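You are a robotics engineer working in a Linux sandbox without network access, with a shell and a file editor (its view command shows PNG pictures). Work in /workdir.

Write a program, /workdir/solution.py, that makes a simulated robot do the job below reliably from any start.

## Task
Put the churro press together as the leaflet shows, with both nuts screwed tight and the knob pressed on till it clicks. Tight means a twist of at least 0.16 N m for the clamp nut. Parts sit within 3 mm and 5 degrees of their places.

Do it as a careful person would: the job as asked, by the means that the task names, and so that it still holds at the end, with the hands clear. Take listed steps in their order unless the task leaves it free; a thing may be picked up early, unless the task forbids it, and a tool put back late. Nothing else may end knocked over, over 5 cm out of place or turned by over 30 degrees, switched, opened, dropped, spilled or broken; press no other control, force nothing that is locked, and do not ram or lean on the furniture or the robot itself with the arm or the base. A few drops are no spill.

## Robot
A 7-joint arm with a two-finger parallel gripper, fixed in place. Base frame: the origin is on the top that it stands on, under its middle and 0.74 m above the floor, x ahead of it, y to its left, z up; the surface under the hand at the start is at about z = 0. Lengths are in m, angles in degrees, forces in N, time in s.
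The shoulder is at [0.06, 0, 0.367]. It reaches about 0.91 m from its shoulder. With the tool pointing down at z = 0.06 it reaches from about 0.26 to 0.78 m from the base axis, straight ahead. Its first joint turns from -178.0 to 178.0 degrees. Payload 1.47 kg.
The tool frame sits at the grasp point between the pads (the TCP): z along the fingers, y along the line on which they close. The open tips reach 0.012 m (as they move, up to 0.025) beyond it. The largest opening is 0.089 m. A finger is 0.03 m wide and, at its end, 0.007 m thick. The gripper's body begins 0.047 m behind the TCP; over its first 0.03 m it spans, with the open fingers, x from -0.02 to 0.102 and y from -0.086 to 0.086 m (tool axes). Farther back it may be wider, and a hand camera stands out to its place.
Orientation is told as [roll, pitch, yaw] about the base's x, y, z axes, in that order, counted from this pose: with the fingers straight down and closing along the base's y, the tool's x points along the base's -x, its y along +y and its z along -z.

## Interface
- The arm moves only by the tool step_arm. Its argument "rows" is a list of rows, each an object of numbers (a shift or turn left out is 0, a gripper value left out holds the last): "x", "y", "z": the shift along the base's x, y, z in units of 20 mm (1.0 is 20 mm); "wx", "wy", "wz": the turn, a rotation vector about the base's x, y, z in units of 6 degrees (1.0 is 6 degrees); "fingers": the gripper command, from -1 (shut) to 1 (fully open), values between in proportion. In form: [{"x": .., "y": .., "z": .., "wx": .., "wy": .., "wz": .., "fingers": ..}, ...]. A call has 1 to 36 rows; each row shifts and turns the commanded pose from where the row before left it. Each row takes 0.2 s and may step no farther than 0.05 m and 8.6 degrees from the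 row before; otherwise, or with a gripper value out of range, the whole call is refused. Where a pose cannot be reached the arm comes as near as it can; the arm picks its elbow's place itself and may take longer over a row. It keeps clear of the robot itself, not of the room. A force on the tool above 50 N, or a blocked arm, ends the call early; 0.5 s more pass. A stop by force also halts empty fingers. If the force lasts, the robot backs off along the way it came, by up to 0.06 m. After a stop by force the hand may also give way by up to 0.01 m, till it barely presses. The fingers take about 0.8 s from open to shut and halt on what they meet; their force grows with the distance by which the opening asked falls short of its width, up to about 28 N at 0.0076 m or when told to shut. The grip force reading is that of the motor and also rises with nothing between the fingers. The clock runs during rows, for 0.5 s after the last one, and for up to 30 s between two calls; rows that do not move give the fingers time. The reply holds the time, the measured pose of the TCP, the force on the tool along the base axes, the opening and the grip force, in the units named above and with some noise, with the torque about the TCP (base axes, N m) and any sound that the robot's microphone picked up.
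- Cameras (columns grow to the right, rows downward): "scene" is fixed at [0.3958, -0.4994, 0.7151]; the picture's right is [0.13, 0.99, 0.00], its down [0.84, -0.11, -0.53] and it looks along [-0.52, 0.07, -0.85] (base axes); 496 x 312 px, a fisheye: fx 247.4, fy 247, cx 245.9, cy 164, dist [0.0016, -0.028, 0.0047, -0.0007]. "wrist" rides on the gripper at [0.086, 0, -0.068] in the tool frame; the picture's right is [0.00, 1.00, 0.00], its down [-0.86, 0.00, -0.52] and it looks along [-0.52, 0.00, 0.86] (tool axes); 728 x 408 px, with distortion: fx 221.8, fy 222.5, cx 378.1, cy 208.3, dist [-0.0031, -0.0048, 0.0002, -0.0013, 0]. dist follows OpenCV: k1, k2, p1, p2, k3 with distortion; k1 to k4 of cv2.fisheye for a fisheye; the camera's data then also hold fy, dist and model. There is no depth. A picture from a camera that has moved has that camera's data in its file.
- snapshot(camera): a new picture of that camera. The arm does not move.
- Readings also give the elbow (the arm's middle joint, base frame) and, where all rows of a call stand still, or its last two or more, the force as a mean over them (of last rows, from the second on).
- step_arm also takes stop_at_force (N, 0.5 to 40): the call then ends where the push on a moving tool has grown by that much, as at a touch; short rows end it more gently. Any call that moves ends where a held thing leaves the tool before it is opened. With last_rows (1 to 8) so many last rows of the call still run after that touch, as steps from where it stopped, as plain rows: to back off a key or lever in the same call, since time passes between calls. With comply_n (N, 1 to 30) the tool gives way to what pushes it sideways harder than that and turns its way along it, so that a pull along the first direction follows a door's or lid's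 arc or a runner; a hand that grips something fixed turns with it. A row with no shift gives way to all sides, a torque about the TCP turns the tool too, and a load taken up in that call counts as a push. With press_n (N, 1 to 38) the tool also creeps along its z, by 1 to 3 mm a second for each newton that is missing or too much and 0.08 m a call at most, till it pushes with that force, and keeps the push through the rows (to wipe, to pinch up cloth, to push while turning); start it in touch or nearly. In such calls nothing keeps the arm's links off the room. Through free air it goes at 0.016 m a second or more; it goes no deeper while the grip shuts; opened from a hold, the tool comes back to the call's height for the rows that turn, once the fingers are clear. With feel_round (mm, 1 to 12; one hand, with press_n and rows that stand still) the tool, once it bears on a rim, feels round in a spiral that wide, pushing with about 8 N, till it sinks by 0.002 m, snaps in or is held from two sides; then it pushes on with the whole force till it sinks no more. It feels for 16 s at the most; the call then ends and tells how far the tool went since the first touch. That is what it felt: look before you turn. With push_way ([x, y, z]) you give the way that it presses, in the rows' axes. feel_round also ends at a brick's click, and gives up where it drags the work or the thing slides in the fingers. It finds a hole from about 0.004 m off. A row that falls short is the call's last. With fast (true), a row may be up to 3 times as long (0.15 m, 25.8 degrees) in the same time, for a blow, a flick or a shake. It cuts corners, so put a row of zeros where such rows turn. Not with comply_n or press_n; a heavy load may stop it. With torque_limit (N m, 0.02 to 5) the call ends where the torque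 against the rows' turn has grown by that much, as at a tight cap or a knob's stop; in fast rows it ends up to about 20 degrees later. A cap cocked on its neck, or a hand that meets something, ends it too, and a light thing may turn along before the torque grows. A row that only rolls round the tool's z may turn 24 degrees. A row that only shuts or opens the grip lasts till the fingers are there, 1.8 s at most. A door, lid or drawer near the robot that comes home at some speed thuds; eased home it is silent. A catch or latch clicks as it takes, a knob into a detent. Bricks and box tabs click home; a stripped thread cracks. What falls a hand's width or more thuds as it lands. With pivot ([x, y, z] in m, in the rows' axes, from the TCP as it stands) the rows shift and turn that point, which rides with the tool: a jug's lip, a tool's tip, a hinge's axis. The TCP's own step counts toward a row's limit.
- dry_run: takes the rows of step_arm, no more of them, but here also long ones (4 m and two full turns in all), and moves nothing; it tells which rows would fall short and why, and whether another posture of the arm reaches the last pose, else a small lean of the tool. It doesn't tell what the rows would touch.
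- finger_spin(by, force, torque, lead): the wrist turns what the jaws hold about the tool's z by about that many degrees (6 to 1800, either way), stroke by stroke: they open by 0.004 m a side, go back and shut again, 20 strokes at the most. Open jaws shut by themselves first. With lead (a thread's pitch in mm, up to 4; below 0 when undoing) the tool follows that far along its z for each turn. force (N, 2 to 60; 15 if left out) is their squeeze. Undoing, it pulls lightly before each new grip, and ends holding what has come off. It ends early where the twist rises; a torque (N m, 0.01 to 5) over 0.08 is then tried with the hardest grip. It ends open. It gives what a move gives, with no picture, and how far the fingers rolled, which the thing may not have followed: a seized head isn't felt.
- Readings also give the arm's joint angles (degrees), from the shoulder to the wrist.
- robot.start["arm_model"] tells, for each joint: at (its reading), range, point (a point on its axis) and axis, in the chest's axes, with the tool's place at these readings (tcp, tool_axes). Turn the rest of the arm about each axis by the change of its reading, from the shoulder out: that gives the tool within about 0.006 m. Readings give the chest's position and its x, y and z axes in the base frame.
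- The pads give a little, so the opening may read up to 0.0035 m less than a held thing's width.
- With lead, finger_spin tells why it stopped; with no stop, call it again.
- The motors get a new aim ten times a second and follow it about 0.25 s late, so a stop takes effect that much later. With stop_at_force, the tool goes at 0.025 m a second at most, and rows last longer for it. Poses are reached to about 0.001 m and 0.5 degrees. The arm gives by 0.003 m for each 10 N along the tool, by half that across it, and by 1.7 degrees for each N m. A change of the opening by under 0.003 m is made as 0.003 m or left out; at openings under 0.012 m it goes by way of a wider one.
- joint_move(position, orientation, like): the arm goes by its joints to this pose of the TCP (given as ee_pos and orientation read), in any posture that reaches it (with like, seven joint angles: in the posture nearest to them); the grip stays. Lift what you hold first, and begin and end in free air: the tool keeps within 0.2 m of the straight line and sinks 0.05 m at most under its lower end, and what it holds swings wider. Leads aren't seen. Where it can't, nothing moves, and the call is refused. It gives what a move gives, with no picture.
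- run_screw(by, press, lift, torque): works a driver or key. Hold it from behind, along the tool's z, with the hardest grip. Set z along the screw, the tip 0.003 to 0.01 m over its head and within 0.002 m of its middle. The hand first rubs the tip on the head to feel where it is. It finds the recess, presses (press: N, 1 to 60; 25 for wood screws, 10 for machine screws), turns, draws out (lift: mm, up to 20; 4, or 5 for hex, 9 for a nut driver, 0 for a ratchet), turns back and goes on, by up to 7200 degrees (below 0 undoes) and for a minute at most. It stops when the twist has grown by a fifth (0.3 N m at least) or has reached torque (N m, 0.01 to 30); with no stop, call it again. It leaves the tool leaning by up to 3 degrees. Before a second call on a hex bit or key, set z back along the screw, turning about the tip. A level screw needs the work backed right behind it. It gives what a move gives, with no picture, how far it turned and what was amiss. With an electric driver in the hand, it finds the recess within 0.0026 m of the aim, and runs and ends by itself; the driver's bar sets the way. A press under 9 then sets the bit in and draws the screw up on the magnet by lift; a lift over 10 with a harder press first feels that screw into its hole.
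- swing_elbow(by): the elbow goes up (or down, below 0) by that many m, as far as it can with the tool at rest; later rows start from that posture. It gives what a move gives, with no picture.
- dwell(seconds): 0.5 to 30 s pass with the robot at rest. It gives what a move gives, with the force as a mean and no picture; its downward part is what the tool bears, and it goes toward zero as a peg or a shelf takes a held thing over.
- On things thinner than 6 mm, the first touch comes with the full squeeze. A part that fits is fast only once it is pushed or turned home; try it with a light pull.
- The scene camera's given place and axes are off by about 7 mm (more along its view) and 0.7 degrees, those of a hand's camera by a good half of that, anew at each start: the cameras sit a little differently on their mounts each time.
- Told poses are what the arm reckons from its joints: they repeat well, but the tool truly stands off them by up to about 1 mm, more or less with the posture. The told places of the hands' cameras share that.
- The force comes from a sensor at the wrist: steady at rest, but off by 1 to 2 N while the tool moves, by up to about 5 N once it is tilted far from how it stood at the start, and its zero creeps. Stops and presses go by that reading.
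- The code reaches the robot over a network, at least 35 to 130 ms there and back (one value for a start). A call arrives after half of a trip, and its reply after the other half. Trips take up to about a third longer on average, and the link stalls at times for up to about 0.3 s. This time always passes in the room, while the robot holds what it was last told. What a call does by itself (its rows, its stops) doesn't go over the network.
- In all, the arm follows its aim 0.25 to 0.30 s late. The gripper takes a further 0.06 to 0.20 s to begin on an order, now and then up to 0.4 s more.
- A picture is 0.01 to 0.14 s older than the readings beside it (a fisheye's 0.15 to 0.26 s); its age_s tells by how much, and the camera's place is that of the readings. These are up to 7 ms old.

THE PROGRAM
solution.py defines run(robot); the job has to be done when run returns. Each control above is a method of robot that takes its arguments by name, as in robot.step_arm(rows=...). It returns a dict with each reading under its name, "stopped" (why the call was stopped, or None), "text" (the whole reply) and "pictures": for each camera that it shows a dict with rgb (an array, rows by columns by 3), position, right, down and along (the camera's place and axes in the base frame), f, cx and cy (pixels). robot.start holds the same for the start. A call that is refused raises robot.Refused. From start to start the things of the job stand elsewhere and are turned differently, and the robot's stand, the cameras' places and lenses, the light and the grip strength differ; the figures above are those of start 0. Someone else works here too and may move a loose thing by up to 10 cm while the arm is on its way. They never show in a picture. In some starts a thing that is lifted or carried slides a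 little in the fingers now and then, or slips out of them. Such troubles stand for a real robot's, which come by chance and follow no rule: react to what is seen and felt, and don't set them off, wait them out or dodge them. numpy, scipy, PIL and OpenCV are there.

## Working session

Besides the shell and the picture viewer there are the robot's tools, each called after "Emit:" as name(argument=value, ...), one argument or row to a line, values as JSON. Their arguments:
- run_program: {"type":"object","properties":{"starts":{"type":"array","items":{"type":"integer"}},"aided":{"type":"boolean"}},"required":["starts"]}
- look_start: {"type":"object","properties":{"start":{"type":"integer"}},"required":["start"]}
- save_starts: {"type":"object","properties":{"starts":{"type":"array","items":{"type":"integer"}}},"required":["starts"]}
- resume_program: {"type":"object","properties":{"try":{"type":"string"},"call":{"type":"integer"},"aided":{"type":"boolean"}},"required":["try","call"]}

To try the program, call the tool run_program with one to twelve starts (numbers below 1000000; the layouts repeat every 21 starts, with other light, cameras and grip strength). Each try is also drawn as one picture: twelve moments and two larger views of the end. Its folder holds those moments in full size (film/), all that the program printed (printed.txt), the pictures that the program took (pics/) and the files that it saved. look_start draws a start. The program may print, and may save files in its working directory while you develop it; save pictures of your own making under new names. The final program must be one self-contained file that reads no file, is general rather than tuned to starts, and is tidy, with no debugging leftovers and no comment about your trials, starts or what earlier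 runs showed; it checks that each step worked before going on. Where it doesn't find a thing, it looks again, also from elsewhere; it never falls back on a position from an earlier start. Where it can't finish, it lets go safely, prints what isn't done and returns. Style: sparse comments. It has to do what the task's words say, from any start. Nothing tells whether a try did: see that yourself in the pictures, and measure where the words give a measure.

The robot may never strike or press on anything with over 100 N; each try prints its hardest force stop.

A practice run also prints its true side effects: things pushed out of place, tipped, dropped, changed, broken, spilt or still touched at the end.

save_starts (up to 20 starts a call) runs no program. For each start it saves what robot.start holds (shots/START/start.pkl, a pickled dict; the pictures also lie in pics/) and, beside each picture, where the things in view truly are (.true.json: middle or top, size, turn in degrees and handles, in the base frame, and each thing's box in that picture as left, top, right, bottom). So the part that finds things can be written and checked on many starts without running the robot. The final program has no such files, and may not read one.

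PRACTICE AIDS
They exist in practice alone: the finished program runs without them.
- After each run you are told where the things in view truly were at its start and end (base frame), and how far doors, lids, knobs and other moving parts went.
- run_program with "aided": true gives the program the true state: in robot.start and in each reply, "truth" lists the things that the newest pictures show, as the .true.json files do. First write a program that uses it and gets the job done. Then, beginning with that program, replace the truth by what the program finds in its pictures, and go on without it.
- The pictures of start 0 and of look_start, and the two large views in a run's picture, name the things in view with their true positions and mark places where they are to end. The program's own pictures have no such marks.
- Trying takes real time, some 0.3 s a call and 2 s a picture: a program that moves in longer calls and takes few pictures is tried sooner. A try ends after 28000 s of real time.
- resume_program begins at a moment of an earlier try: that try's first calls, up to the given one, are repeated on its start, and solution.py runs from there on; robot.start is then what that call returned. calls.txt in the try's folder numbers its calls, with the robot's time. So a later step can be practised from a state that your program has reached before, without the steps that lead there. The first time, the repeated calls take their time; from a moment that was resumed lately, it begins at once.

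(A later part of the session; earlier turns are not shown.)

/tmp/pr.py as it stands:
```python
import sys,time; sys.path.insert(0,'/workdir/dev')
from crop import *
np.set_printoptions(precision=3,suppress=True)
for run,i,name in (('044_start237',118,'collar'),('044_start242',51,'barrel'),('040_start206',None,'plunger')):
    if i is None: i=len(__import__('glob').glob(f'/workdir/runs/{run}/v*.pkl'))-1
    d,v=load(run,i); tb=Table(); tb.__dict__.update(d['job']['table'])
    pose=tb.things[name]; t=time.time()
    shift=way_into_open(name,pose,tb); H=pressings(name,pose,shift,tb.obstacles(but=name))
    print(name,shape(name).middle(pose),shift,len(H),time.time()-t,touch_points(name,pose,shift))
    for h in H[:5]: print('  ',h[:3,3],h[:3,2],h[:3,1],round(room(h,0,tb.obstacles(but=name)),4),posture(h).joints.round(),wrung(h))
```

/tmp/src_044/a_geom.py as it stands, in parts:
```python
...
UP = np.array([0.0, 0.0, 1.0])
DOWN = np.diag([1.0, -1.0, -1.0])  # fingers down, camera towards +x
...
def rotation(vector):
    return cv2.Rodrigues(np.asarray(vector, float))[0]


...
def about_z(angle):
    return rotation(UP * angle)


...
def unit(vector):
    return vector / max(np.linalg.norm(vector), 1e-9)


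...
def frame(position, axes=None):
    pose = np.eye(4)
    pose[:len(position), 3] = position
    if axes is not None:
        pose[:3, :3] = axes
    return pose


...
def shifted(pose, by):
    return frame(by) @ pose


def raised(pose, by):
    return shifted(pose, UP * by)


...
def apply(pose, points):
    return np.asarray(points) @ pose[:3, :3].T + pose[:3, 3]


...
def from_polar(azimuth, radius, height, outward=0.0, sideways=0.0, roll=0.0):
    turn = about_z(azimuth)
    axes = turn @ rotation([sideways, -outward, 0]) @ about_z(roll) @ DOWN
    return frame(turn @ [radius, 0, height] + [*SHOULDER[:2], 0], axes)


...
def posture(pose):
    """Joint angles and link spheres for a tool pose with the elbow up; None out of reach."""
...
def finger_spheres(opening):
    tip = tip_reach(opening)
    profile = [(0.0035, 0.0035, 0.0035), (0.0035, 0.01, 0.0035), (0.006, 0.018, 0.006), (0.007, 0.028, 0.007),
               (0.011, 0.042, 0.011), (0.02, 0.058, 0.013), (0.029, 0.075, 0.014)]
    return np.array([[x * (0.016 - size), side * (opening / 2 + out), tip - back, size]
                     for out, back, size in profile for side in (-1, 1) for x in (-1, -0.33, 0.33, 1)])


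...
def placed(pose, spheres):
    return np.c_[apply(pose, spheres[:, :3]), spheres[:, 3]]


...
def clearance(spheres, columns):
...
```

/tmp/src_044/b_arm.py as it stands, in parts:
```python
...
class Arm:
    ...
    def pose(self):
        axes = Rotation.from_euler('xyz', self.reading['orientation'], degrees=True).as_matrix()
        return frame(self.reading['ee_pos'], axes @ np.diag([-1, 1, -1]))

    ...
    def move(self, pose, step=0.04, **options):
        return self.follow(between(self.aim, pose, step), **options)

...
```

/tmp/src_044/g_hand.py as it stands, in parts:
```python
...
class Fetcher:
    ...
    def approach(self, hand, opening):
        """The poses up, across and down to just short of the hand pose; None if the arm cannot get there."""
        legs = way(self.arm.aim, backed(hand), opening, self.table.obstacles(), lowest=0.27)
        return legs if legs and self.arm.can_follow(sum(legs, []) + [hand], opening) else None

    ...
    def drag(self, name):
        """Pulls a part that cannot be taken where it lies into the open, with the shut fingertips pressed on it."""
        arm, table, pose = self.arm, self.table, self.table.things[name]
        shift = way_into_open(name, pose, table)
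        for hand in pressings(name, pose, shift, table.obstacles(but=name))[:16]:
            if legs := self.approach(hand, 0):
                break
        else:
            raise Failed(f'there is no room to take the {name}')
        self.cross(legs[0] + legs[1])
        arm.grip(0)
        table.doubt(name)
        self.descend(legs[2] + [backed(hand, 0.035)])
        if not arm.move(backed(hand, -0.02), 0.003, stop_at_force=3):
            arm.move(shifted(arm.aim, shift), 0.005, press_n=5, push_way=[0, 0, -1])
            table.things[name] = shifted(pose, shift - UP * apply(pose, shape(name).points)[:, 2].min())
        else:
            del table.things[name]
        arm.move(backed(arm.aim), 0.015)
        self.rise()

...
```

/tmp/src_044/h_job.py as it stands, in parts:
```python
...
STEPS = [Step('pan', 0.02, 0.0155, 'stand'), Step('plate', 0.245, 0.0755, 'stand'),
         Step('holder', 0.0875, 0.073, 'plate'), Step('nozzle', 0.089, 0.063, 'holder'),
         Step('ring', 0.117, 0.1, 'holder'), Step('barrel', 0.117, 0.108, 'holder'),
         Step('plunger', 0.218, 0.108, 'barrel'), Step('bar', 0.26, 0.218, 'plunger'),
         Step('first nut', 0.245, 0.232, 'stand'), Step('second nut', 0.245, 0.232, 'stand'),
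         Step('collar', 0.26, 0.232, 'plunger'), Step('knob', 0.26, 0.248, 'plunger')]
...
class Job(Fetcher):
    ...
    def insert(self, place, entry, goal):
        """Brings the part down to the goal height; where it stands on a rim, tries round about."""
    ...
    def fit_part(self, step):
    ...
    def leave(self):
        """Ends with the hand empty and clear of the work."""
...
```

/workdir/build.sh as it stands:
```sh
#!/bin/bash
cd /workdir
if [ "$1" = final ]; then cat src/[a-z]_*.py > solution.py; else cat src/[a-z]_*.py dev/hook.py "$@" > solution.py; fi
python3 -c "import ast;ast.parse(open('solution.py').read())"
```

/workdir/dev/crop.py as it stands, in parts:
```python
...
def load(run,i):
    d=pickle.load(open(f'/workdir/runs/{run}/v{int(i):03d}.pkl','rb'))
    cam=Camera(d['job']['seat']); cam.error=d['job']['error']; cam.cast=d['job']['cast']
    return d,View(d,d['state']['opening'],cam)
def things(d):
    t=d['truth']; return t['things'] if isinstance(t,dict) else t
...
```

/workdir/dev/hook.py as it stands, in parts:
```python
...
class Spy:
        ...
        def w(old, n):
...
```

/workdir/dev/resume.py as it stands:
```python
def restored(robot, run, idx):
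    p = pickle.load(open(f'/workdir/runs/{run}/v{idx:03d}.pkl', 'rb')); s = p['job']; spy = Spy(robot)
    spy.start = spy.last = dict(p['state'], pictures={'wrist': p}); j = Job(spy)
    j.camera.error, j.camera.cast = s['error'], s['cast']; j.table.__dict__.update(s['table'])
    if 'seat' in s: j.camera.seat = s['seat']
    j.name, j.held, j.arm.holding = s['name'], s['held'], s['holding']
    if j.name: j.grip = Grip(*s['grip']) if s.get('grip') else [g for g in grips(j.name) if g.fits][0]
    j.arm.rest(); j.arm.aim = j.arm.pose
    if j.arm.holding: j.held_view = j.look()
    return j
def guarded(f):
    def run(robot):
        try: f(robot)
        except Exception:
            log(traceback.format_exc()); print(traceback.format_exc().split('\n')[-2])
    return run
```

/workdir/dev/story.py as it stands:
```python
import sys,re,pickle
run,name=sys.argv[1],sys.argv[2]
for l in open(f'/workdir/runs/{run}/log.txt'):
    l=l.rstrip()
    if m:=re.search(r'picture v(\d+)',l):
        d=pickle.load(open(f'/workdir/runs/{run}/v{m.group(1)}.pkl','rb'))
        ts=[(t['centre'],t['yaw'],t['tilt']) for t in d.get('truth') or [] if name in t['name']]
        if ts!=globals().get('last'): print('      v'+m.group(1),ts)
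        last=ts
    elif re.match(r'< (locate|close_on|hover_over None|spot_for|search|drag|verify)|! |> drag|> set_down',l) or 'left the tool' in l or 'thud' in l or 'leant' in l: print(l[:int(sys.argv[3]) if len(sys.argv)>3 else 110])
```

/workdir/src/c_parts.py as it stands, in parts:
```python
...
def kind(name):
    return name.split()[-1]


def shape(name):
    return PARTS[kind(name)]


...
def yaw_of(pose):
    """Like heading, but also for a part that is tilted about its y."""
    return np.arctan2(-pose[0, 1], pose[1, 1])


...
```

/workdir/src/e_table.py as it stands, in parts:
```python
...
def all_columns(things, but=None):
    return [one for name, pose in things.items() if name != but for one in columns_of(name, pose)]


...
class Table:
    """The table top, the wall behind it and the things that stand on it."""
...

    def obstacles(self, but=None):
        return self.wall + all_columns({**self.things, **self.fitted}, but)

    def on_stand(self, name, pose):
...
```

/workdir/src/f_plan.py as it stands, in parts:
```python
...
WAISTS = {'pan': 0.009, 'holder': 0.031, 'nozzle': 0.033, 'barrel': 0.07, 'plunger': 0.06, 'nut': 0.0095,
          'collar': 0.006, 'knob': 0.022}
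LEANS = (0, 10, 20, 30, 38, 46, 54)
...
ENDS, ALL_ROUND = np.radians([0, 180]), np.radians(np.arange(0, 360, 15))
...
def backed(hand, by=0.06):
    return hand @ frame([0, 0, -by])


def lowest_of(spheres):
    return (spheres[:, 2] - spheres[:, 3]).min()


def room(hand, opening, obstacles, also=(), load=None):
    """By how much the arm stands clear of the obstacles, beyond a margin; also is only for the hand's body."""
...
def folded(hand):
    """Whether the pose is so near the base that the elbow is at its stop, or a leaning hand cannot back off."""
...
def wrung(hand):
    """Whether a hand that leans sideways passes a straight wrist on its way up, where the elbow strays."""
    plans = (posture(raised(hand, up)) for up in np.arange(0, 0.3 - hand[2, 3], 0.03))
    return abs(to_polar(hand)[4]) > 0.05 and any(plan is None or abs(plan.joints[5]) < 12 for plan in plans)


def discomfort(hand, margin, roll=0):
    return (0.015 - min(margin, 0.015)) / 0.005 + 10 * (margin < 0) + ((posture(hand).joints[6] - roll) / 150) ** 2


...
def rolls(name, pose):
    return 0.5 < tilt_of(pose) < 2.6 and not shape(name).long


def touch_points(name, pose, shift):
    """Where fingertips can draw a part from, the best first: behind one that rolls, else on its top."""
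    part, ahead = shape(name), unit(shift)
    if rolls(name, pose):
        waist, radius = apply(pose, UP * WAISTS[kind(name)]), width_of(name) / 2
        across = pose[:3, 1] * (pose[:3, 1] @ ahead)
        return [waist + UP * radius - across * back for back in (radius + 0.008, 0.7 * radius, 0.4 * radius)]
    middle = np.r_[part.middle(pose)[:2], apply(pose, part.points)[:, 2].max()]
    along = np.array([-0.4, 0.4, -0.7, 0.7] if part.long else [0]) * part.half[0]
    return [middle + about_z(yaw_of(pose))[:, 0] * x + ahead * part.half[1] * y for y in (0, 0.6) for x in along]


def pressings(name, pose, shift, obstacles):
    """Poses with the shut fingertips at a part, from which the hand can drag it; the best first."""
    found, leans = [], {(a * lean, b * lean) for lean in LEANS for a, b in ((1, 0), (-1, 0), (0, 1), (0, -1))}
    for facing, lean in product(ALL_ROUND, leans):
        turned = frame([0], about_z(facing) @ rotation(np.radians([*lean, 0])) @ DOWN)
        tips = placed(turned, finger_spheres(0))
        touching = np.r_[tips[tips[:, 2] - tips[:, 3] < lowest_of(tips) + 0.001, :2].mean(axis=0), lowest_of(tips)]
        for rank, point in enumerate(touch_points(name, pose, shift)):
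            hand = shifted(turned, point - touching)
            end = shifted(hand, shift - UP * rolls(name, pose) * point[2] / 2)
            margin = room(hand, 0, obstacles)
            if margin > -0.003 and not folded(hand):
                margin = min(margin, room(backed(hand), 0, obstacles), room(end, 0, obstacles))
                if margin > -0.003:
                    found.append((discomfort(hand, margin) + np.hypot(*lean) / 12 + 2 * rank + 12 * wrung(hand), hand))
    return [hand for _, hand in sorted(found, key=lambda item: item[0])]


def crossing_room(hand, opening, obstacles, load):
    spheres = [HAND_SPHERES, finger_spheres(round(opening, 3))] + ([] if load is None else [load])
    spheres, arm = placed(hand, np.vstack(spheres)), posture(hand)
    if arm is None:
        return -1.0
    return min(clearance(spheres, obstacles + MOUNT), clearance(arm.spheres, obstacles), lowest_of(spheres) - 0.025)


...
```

```bash
cd /workdir && cat dev/t_touch.py | head -30; python3 - <<'E'
import sys,glob; sys.path.insert(0,'/workdir/dev')
from crop import *
np.set_printoptions(precision=4,suppress=True)
for run in sorted(glob.glob('/workdir/runs/04[24]*')):
    r=run.split('/')[-1]
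    L=None
    for i in range(0,14):
        d=pickle.load(open(f'{run}/v{i:03d}.pkl','rb'))
        for t in things(d):
            if 'leaflet' in t['name']: L=t
    tb=d['job']['table']; w=tb['wall'][0]
    if L:
        n=np.array([-np.sin(w[2]),np.cos(w[2])])
        face=np.array(w[:2])@n-0.5
        print(r,'wall face',round(face,4),'deg',round(np.degrees(w[2]),1),'leaflet mid',round(np.array(L['centre'][:2])@n,4),L['size'],L['yaw'],'diff',round(face-np.array(L['centre'][:2])@n,4))
E
```

```text
@guarded
def run(robot):
    j = restored(robot, '029_start34', 48); arm = j.arm
    s = Spy(robot)
    arm.move(arm.aim @ frame([0, 0, 0.038]), 0.004, still=2)
    for k in range(7):
        arm.move(arm.aim @ frame([0, 0, 0.0012]), 0.004, still=3)
    j.look()
    robot.snapshot(camera='scene')
042_start211 wall face 0.6971 deg -134.6 leaflet mid 0.5954 [0.42, 0.193, 0.265] -135.0 diff 0.1018
042_start214 wall face 0.557 deg 0.0 leaflet mid 0.443 [0.42, 0.193, 0.265] -2.0 diff 0.114
042_start215 wall face 0.691 deg -90.0 leaflet mid 0.592 [0.42, 0.193, 0.265] -90.0 diff 0.099
042_start216 wall face 0.6952 deg -89.3 leaflet mid 0.5942 [0.42, 0.193, 0.265] -90.0 diff 0.101
042_start217 wall face 0.6341 deg -89.6 leaflet mid 0.5453 [0.42, 0.193, 0.265] -89.0 diff 0.0888
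042_start218 wall face 0.689 deg -90.0 leaflet mid 0.592 [0.42, 0.193, 0.265] -90.0 diff 0.097
042_start219 wall face 0.6699 deg -44.1 leaflet mid 0.5937 [0.42, 0.193, 0.265] -45.0 diff 0.0761
042_start220 wall face 0.6972 deg -90.3 leaflet mid 0.5973 [0.42, 0.193, 0.265] -90.0 diff 0.0999
042_start221 wall face 0.689 deg -90.0 leaflet mid 0.592 [0.42, 0.193, 0.265] -90.0 diff 0.097
042_start222 wall face 0.6378 deg -134.5 leaflet mid 0.5466 [0.42, 0.193, 0.265] -137.0 diff 0.0911
042_start223 wall face 0.6349 deg -44.8 leaflet mid 0.5436 [0.42, 0.193, 0.265] -44.0 diff 0.0913
042_start224 wall face 0.685 deg -90.0 leaflet mid 0.564 [0.42, 0.193, 0.265] -90.0 diff 0.121
044_start235 wall face 0.5387 deg -0.4 leaflet mid 0.4451 [0.42, 0.193, 0.265] -2.0 diff 0.0935
044_start236 wall face 0.6845 deg -89.8 leaflet mid 0.5921 [0.42, 0.193, 0.265] -90.0 diff 0.0924
044_start237 wall face 0.6877 deg -89.8 leaflet mid 0.5907 [0.42, 0.193, 0.265] -90.0 diff 0.097
044_start238 wall face 0.639 deg -90.0 leaflet mid 0.543 [0.42, 0.193, 0.265] -89.0 diff 0.096
044_start239 wall face 0.691 deg -90.0 leaflet mid 0.592 [0.42, 0.193, 0.265] -90.0 diff 0.099
044_start240 wall face 0.6897 deg -44.7 leaflet mid 0.597 [0.42, 0.193, 0.265] -45.0 diff 0.0928
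044_start241 wall face 0.6903 deg -89.5 leaflet mid 0.5994 [0.42, 0.193, 0.265] -90.0 diff 0.0909
044_start242 wall face 0.685 deg -90.0 leaflet mid 0.592 [0.42, 0.193, 0.265] -90.0 diff 0.093
044_start243 wall face 0.6356 deg -135.0 leaflet mid 0.5409 [0.42, 0.193, 0.265] -137.0 diff 0.0947
044_start244 wall face 0.6405 deg -44.8 leaflet mid 0.5437 [0.42, 0.193, 0.265] -44.0 diff 0.0969
044_start245 wall face 0.6938 deg -89.9 leaflet mid 0.5643 [0.42, 0.193, 0.265] -90.0 diff 0.1296
044_start246 wall face 0.6406 deg -89.9 leaflet mid 0.5422 [0.42, 0.193, 0.265] -90.0 diff 0.0985
```

```bash
cd /workdir && cat > /tmp/pr2.py <<'E'
import sys,time,glob; sys.path.insert(0,'/workdir/dev')
from crop import *
np.set_printoptions(precision=3,suppress=True)
run='040_start206'; i=len(glob.glob(f'/workdir/runs/{run}/v*.pkl'))-1
d,v=load(run,i); tb=Table(); tb.__dict__.update(d['job']['table'])
p=tb.things['plunger']; print(p, tb.top, tb.wall)
for lean in (30,38,46,54,62,70):
    ok=[r for r in np.arange(0.6,1,0.005) if posture(from_polar(0,r,0.03,np.radians(lean))) is not None]
    print(lean,max(ok)+0.025*np.sin(np.radians(lean)), [room(from_polar(0,max(ok),0.03,np.radians(lean),0,ro),0,[]).round(3) for ro in (0,1.57,2.8)])
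print(clearance(placed(p,shape('plunger').spheres),tb.wall))
E
python3 /tmp/pr2.py
```

```text
[[-0.122  0.     0.993  0.858]
 [ 0.     1.     0.    -0.033]
 [-0.993  0.    -0.122  0.023]
 [ 0.     0.     0.     1.   ]] [np.float64(0.5282606482505798), np.float64(-0.12129467725753784), np.float64(0.7883832340842909), np.float64(0.40553563833236694), np.float64(0.620258629322052), 0.0, 0, -1.0] [[np.float64(1.163131852644143), np.float64(0.5173781574070894), np.float64(-0.7824130927106058), 2.0, 0.5, 0.0, 2, -1.0]]
30 0.8225000000000001 [np.float64(0.061), np.float64(0.041), np.float64(0.014)]
38 0.8403915368831416 [np.float64(0.056), np.float64(0.031), np.float64(-0.002)]
46 0.8529834950084665 [np.float64(0.042), np.float64(0.021), np.float64(-0.018)]
54 0.8552254248593739 [np.float64(0.028), np.float64(0.01), np.float64(-0.033)]
62 0.8470736898214734 [np.float64(0.014), np.float64(-0.001), np.float64(-0.048)]
70 0.8334923155196479 [np.float64(-0.012), np.float64(-0.012), np.float64(-0.062)]
0.004203855153454621
```

```bash
cd /workdir && python3 - <<'E'
def sub(p,old,new):
    s=open(p).read(); assert s.count(old)==1,(p,old,s.count(old)); open(p,'w').write(s.replace(old,new))
s=open('src/f_plan.py').read()
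a=s.index('def touch_points('); b=s.index('def crossing_room(')
s=s[:a]+'''def touch_points(name, pose, shift):
    """Efforts and points from which fingertips can draw a part: behind one that rolls, else on its top."""
    part, ahead = shape(name), unit(shift)
    if rolls(name, pose):
        across = pose[:3, 1] * (pose[:3, 1] @ ahead)
        return [(2 * rank + abs(z - WAISTS[kind(name)]) / 0.04, apply(pose, UP * z) + UP * radius - across * back)
                for _, _, z, radius in part.spheres
                for rank, back in enumerate((radius + 0.008, 0.75 * radius, 0.5 * radius))]
    middle = np.r_[part.middle(pose)[:2], apply(pose, part.points)[:, 2].max()]
    along = np.array([-0.7, -0.4, 0.4, 0.7] if part.long else [0]) * part.half[0]
    return [(abs(x) / 0.04 + 3 * y, middle + about_z(yaw_of(pose))[:, 0] * x + ahead * part.half[1] * y)
            for x in along for y in (0, 0.6)]


def pressings(name, pose, shift, obstacles):
    """Poses with the shut fingertips at a part, from which the hand can drag it; the best first."""
    found, points = [], touch_points(name, pose, shift)
    leans = {(a * lean, b * lean) for lean in LEANS for a, b in ((1, 0), (-1, 0), (0, 1), (0, -1))}
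    for facing, lean in product(ALL_ROUND, leans):
        turned = frame([0], about_z(facing) @ rotation(np.radians([*lean, 0])) @ DOWN)
        tips = placed(turned, finger_spheres(0))
        touching = np.r_[tips[tips[:, 2] - tips[:, 3] < lowest_of(tips) + 0.001, :2].mean(axis=0), lowest_of(tips)]
        for effort, point in points:
            hand = shifted(turned, point - touching)
            end = shifted(hand, shift - UP * rolls(name, pose) * point[2] / 2)
            margin = room(hand, 0, obstacles)
            if margin > -0.003 and not folded(hand):
                margin = min(margin, room(backed(hand), 0, obstacles), room(end, 0, obstacles))
                if margin > -0.003:
                    found.append((discomfort(hand, margin) + np.hypot(*lean) / 12 + effort + 12 * wrung(hand), hand))
    return [hand for _, hand in sorted(found, key=lambda item: item[0])]


'''+s[b:]
open('src/f_plan.py','w').write(s)
sub('src/e_table.py','''    def obstacles(self, but=None):
        return self.wall + all_columns({**self.things, **self.fitted}, but)
''','''    def obstacles(self, but=None, wall_back=0.0):
        walls = [[*wall[:4], wall[4] - wall_back, *wall[5:]] for wall in self.wall]
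        return walls + all_columns({**self.things, **self.fitted}, but)
''')
sub('src/g_hand.py','''table.obstacles(but=name))[:16]:
            if legs := self.approach(hand, 0):''','''table.obstacles(but=name, wall_back=0.01))[:16]:
            if legs := self.approach(hand, 0):''')
sub('src/g_hand.py','''        if not arm.move(backed(hand, -0.02), 0.003, stop_at_force=3):
            arm.move(shifted(arm.aim, shift), 0.005, press_n=5, push_way=[0, 0, -1])
            table.things[name] = shifted(pose, shift - UP * apply(pose, shape(name).points)[:, 2].min())
        else:
            del table.things[name]
''','''        tips = lowest_of(placed(hand, finger_spheres(0)))
        way_in = [hand, raised(hand, -0.6 * tips)] if rolls(name, pose) else [backed(hand, -0.02)]
        if all(arm.move(step, 0.003, stop_at_force=3) for step in way_in):
            arm.move(shifted(arm.aim, shift), 0.004, stop_at_force=6)
        else:
            arm.move(shifted(arm.aim, shift), 0.005, press_n=5, push_way=[0, 0, -1])
        table.things[name] = shifted(pose, shift - UP * apply(pose, shape(name).points)[:, 2].min())
''')
E
sed -i 's/tb.obstacles(but=name))$/tb.obstacles(but=name,wall_back=0.01))/; s/,touch_points(name,pose,shift))/)/' /tmp/pr.py; python3 /tmp/pr.py
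```

```text
collar [0.512 0.23  0.006] [-0.077 -0.021  0.   ] 4 0.650770902633667
   [0.507 0.216 0.033] [-0.186  0.695 -0.695] [ 0.18  -0.671 -0.719] -0.0024 [ 10.  45.   0. 111.  65.  52. -60.] False
   [0.507 0.216 0.033] [-0.186  0.695 -0.695] [-0.18   0.671  0.719] -0.0024 [ 10.  45.   0. 111.  65.  52. 120.] False
   [0.508 0.213 0.031] [-0.209  0.781 -0.588] [ 0.152 -0.568 -0.809] -0.0017 [  6.  49.   0. 108.  67.  60. -64.] False
   [0.508 0.213 0.031] [-0.209  0.781 -0.588] [-0.152  0.568  0.809] -0.0017 [  6.  49.   0. 108.  67.  60. 116.] False
barrel [ 0.673 -0.075  0.025] [-0.08  0.    0.  ] 77 5.135481834411621
   [ 0.67  -0.117  0.07 ] [ 0.809 -0.    -0.588] [ 0.588 -0.     0.809] -0.0093 [-18.  56.   0. 118. -20. -48. -88.] False
   [ 0.67  -0.117  0.07 ] [ 0.809 -0.    -0.588] [-0.588  0.    -0.809] -0.0093 [-18.  56.   0. 118. -20. -48.  92.] False
   [ 0.663 -0.116  0.07 ] [ 0.809 -0.    -0.588] [ 0.588 -0.     0.809] -0.0031 [-18.  56.   0. 119. -20. -49. -88.] False
   [ 0.663 -0.116  0.07 ] [ 0.809 -0.    -0.588] [-0.588  0.    -0.809] -0.0031 [-18.  56.   0. 119. -20. -49.  92.] False
   [ 0.666 -0.113  0.072] [ 0.695 -0.186 -0.695] [-0.671  0.18  -0.719] -0.0069 [ -8.  50.   0. 121.   9. -37.  88.] False
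plunger [ 0.933 -0.033  0.014] [-0.069 -0.04   0.   ] 74 3.838226556777954
   [ 0.876 -0.027  0.053] [ 0.5    0.    -0.866] [ 0. -1.  0.] 0.0243 [-2. 84.  0. 39.  2. 28. -4.] False
   [ 0.871 -0.018  0.071] [ 0.5    0.    -0.866] [ 0. -1.  0.] 0.0223 [-1. 77.  0. 48.  2. 25. -3.] False
   [ 0.869 -0.029  0.049] [ 0.483  0.129 -0.866] [-0.837 -0.224 -0.5  ] 0.0508 [-3. 83.  0. 41. 19. 29. 58.] False
   [ 0.871 -0.018  0.071] [ 0.483  0.129 -0.866] [ 0.259 -0.966  0.   ] 0.0137 [ -2.  79.   0.  44.  18.  29. -31.] False
   [ 0.864 -0.022  0.067] [ 0.433  0.25  -0.866] [-0.75  -0.433 -0.5  ] 0.0543 [-5. 82.  0. 37. 27. 39. 37.] False
```

```bash
cd /workdir && cat > dev/t_rake.py <<'E'
@guarded
def run(robot):
    j = restored(robot, '044_start242', 51); arm = j.arm
    j.fit_part(STEPS[5]); print('barrel ok'); j.leave()
E
./build.sh dev/resume.py dev/t_rake.py; sed -n '254,257p' runs/044_start242/calls.txt
```

```text
254 418.2 s step_arm
255 418.2 s snapshot
256 428.7 s dwell
257 429.5 s step_arm
```

Emit:
resume_program(
  try="044_start242",
  call=254,
  aided=true,
)

```text
start 242: the program ran to its end; ended at 642 s after 105 calls; force stops 0; side effects: none; picture: runs/046_start242/film.png
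truly, at the start (base frame, m): press stand middle [0.289, 0.213, 0.122], turned -81.0 degrees; drip pan middle [0.432, 0.234, 0.009], turned -2.0 degrees; bridge plate middle [0.098, 0.463, 0.006], turned -113.0 degrees; nozzle holder middle [0.306, 0.69, 0.022], turned 26.0 degrees; star nozzle middle [0.323, 0.436, 0.019], turned 97.0 degrees; seal ring middle [0.33, 0.519, 0.004], turned -126.0 degrees; dough barrel middle [0.504, 0.039, 0.055], turned 69.0 degrees; dough plunger middle [0.462, 0.145, 0.076], turned -100.0 degrees; guide bar middle [0.253, -0.129, 0.007], turned 97.0 degrees; stop collar middle [0.458, -0.034, 0.006], turned 13.0 degrees; clamp nut middle [0.446, 0.341, 0.008], turned 76.0 degrees; clamp nut middle [0.378, -0.215, 0.008], turned 120.0 degrees; palm knob middle [0.384, 0.048, 0.017], turned 169.0 degrees; churro press leaflet middle [0.592, 0.44, 0.133], turned -90.0 degrees; nozzle rest middle [0.405, 0.44, 0.016], turned 90.0 degrees
truly, at the end (base frame, m): press stand middle [0.289, 0.213, 0.122], turned -81.0 degrees; drip pan middle [0.29, 0.214, 0.024], turned -81.0 degrees; bridge plate middle [0.289, 0.214, 0.081], turned -81.0 degrees; nozzle holder middle [0.288, 0.213, 0.095], turned 5.0 degrees; seal ring middle [0.288, 0.213, 0.104], turned -143.0 degrees; dough barrel middle [0.288, 0.214, 0.163], turned -125.0 degrees; dough plunger middle [0.462, 0.145, 0.076], turned -100.0 degrees; guide bar middle [0.253, -0.129, 0.007], turned 97.0 degrees; stop collar middle [0.446, -0.038, 0.006], turned -9.0 degrees; clamp nut middle [0.446, 0.341, 0.008], turned 76.0 degrees; clamp nut middle [0.378, -0.215, 0.008], turned 120.0 degrees; palm knob middle [0.384, 0.048, 0.017], turned 169.0 degrees
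barrel ok
```

```bash
cd /workdir && python3 dev/story.py 046_start242 barrel; ./L 046_start242 '> drag' 24 200 | grep -v '^  fit'
```

```text
> drag barrel
< drag None
< hover_over None
      v000 [([0.627, -0.078, 0.025], -7.0, 90)]
< locate <636.8 -23.2 25.5 h-95.0 t90.0>
< hover_over None
> drag barrel
< drag None
< hover_over None
      v002 [([0.589, -0.055, 0.025], -34.0, 90)]
< locate <558.2 -99.1 25.5 h55.0 t90.0>
< hover_over None
< locate <559.2 -100.1 25.5 h55.0 t90.0>
      v006 [([0.59, -0.056, 0.025], -35.0, 90)]
< close_on True <-69.3 0.0 14.0 h180.0 t89.8>
> set_down
< spot_for_held (<541.0 0.0 78.2 h-180.0 t108.0> ((<599.3 -42.7 84.2 h-125.0 t180.0> <599.3 -42.7 122.1 h-125.
      v007 [([0.529, -0.001, 0.055], -169.0, 180)]
< hover_over None
< locate <530.4 -0.8 0.0 h0.0 t0.0>
< close_on True <0.2 0.2 106.7 h179.6 t179.6>
      v011 [([0.287, 0.213, 0.193], -125.0, 180)]
      v012 [([0.288, 0.212, 0.163], -125.0, 180)]
      v013 [([0.288, 0.213, 0.163], -125.0, 180)]
      v014 [([0.288, 0.214, 0.163], -125.0, 180)]
< verify True
> drag barrel
   #3 step_ 11 t 427.3 [0.3906, -0.2911, 0.4293] [21.0, 12.9, -150.0] F [-0.3, 0.5, -0.2] M [-0.07, -0.04, -0.03] op 0.0888 0.0 
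   #4 step_ 11 t 430.1 [0.6044, -0.1397, 0.4295] [51.4, 2.0, -94.1] F [-0.1, 0.5, -0.4] M [-0.06, -0.08, -0.05] op 0.0888 0.1 
   #5 joint t 431.2 [0.6052, -0.1387, 0.4307] [51.5, 2.1, -94.1] F [-0.1, 0.4, 0.0] M [-0.06, -0.04, -0.06] op 0.0888 0.0 
   #6 step_ 2 t 432.2 [0.6205, -0.1172, 0.43] [53.7, -0.2, -90.2] F [0.0, 0.6, -0.6] M [-0.06, -0.1, -0.07] op 0.0888 0.1 
   #7 step_ 1 t 433.9 [0.6205, -0.1173, 0.43] [54.1, -0.2, -90.2] F [-0.3, 0.7, -0.2] M [-0.06, -0.07, -0.07] op 0.0 20.5 
   #8 step_ 10 6 t 449.7 [0.6414, -0.1174, 0.0903] [54.0, -0.2, -90.1] F [-0.5, 0.5, -0.4] M [-0.06, -0.12, -0.05] op 0.0 19.9 
   #9 step_ 12 3 t 452.8 [0.6704, -0.1174, 0.0702] [54.0, -0.2, -90.1] F [-0.2, 0.7, -0.2] M [-0.09, -0.08, -0.08] op 0.0 20.3 
   #10 step_ 11 3 t 454.1 [0.6709, -0.1176, 0.066] [54.0, -0.1, -90.1] F [0.0, 0.4, 0.4] M [-0.06, -0.08, -0.05] op 0.0 20.6 ["stop 4: FORCE"]
   #11 step_ 16 5 [0, 0, -1] t 458.0 [0.5896, -0.1174, 0.0646] [54.0, -0.1, -90.0] F [-0.2, 0.6, -0.1] M [-0.06, -0.05, -0.07] op 0.0 20.8 
   #12 step_ 4 t 459.4 [0.5418, -0.1172, 0.1004] [54.1, 0.0, -90.0] F [-0.2, 0.4, -0.1] M [-0.05, -0.06, -0.04] op 0.0 20.5 
   #13 step_ 5 t 461.0 [0.5416, -0.1175, 0.1499] [54.0, 0.0, -90.0] F [0.0, 0.5, -0.4] M [-0.06, -0.07, -0.06] op 0.0 20.7 
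   #14 step_ 15 t 464.6 [0.5418, -0.1169, 0.4195] [-0.1, 0.0, -90.0] F [-0.3, 0.3, 0.0] M [-0.04, -0.02, -0.01] op 0.0 20.6 
   #15 step_ 1 t 466.2 [0.5418, -0.117, 0.4194] [-0.1, 0.0, -90.0] F [-0.2, 0.5, -0.1] M [-0.07, -0.01, -0.01] op 0.0888 0.0 
   #16 joint t 467.5 [0.5418, -0.117, 0.4195] [-0.1, 0.0, -90.0] F [-0.1, 0.7, -0.3] M [-0.09, 0.0, -0.01] op 0.0888 0.1 
< drag None
< hover_over None
> hover_over barrel ()
  WAY 0.0057 <541.8 -117.2 420.0 h-90.0 t180.0> <599.1 -40.5 97.2 h-100.0 t160.0>
   #18 step_ 6 t 469.7 [0.5992, -0.0403, 0.2801] [0.0, -19.9, -100.2] F [0.0, 0.5, 0.0] M [-0.05, 0.02, -0.03] op 0.0888 0.1 
   #19 picture v000
   #20 step_ 1 t 471.1 [0.5992, -0.0406, 0.2801] [0.0, -19.8, -100.1] F [-0.3, 0.5, -0.1] M [-0.07, 0.0, -0.02] op 0.0689 0.1 
   #21 step_ 6 6 t 479.2 [0.5988, -0.0404, 0.0974] [0.0, -19.8, -100.2] F [0.0, 0.4, -0.3] M [-0.06, 0.03, -0.03] op 0.0689 0.2 
   #22 picture v001
```

```bash
cd /workdir && python3 dev/crop.py /tmp/b1.png barrel 5 110 046_start242:1,3,5,6,9 && python3 dev/crop.py /tmp/b2.png barrel 5 150 046_start242:10,11 044_start242:41,42,43 && grep -n 'locate (v.*ring\|left the tool' runs/039_start121/log.txt | cut -c1-80; grep -n 'locate (v.*ring' runs/044_start241/log.txt; python3 -c "
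import cv2,numpy as np
a,b=cv2.imread('/tmp/b1.png'),cv2.imread('/tmp/b2.png'); cv2.imwrite('/tmp/a.png',cv2.resize(np.vstack([a,b]),None,fx=1.3,fy=1.3))"; ls pics start0/pics | head -30
```

```text
366:> locate (v39 v40) ring
385:   #226 step_ 14 t 404.7 [0.4022, -0.1726, 0.2206] [-0.2, 0.1, -179.0] F [-0
435:> locate (v49 v50) ring
446:   #271 step_ 5 t 469.8 [0.4233, -0.1993, 0.067] [0.1, 0.2, 15.9] F [-0.7, -
500:> locate (v59 v60) ring
344:> locate (v37 v38) ring
pics:

start0/pics:
000_scene.json
000_scene.png
000_wrist.json
000_wrist.png
```

View /tmp/a.png

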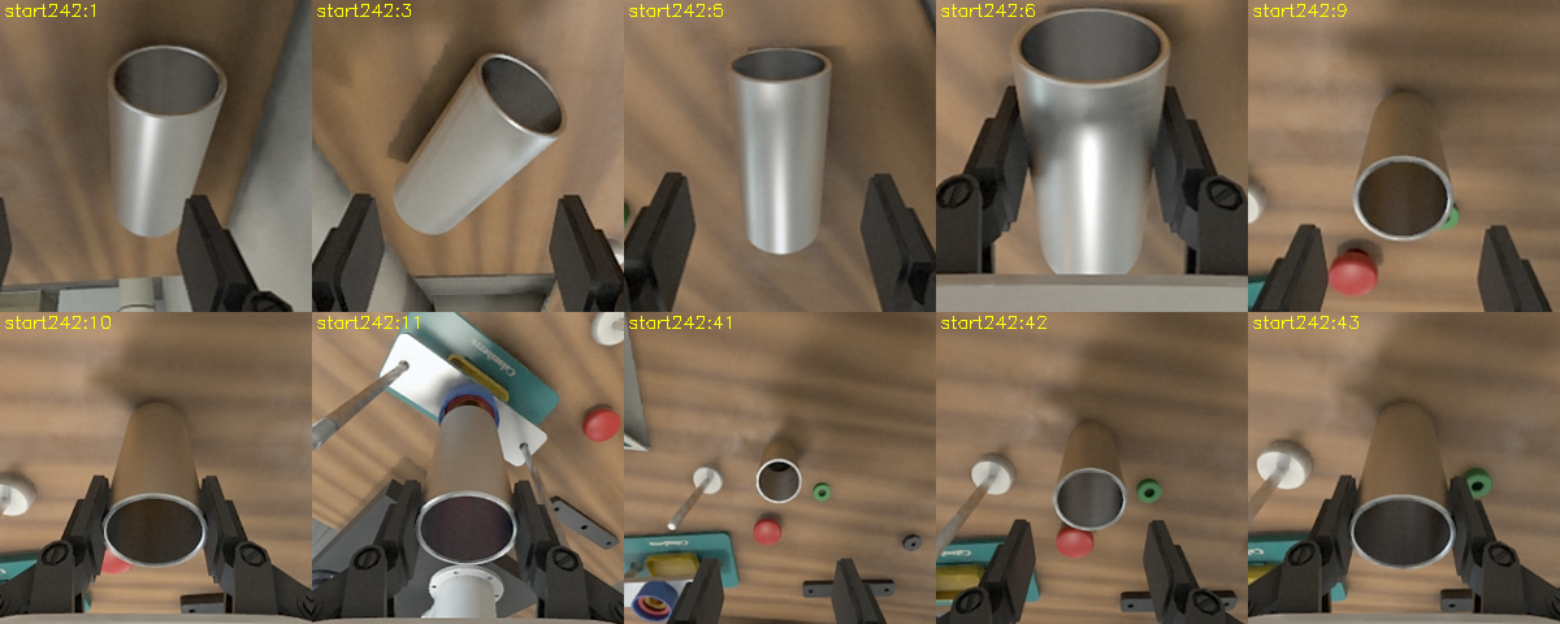

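```bash
cd /workdir && ls && wc -l src/* && cat build.sh && cat dev/resume.py dev/t_rake.py
```

```text
L
S
build.sh
dev
pics
runs
shots
solution.py
src
start0
  196 src/a_geom.py
  153 src/b_arm.py
  122 src/c_parts.py
  337 src/d_vision.py
  219 src/e_table.py
  272 src/f_plan.py
  294 src/g_hand.py
  309 src/h_job.py
 1902 total
#!/bin/bash
cd /workdir
if [ "$1" = final ]; then cat src/[a-z]_*.py > solution.py; else cat src/[a-z]_*.py dev/hook.py "$@" > solution.py; fi
python3 -c "import ast;ast.parse(open('solution.py').read())"
def restored(robot, run, idx):
    p = pickle.load(open(f'/workdir/runs/{run}/v{idx:03d}.pkl', 'rb')); s = p['job']; spy = Spy(robot)
    spy.start = spy.last = dict(p['state'], pictures={'wrist': p}); j = Job(spy)
    j.camera.error, j.camera.cast = s['error'], s['cast']; j.table.__dict__.update(s['table'])
    if 'seat' in s: j.camera.seat = s['seat']
    j.name, j.held, j.arm.holding = s['name'], s['held'], s['holding']
    if j.name: j.grip = Grip(*s['grip']) if s.get('grip') else [g for g in grips(j.name) if g.fits][0]
    j.arm.rest(); j.arm.aim = j.arm.pose
    if j.arm.holding: j.held_view = j.look()
    return j
def guarded(f):
    def run(robot):
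        try: f(robot)
        except Exception:
            log(traceback.format_exc()); print(traceback.format_exc().split('\n')[-2])
    return run
@guarded
def run(robot):
    j = restored(robot, '044_start242', 51); arm = j.arm
    j.fit_part(STEPS[5]); print('barrel ok'); j.leave()
```

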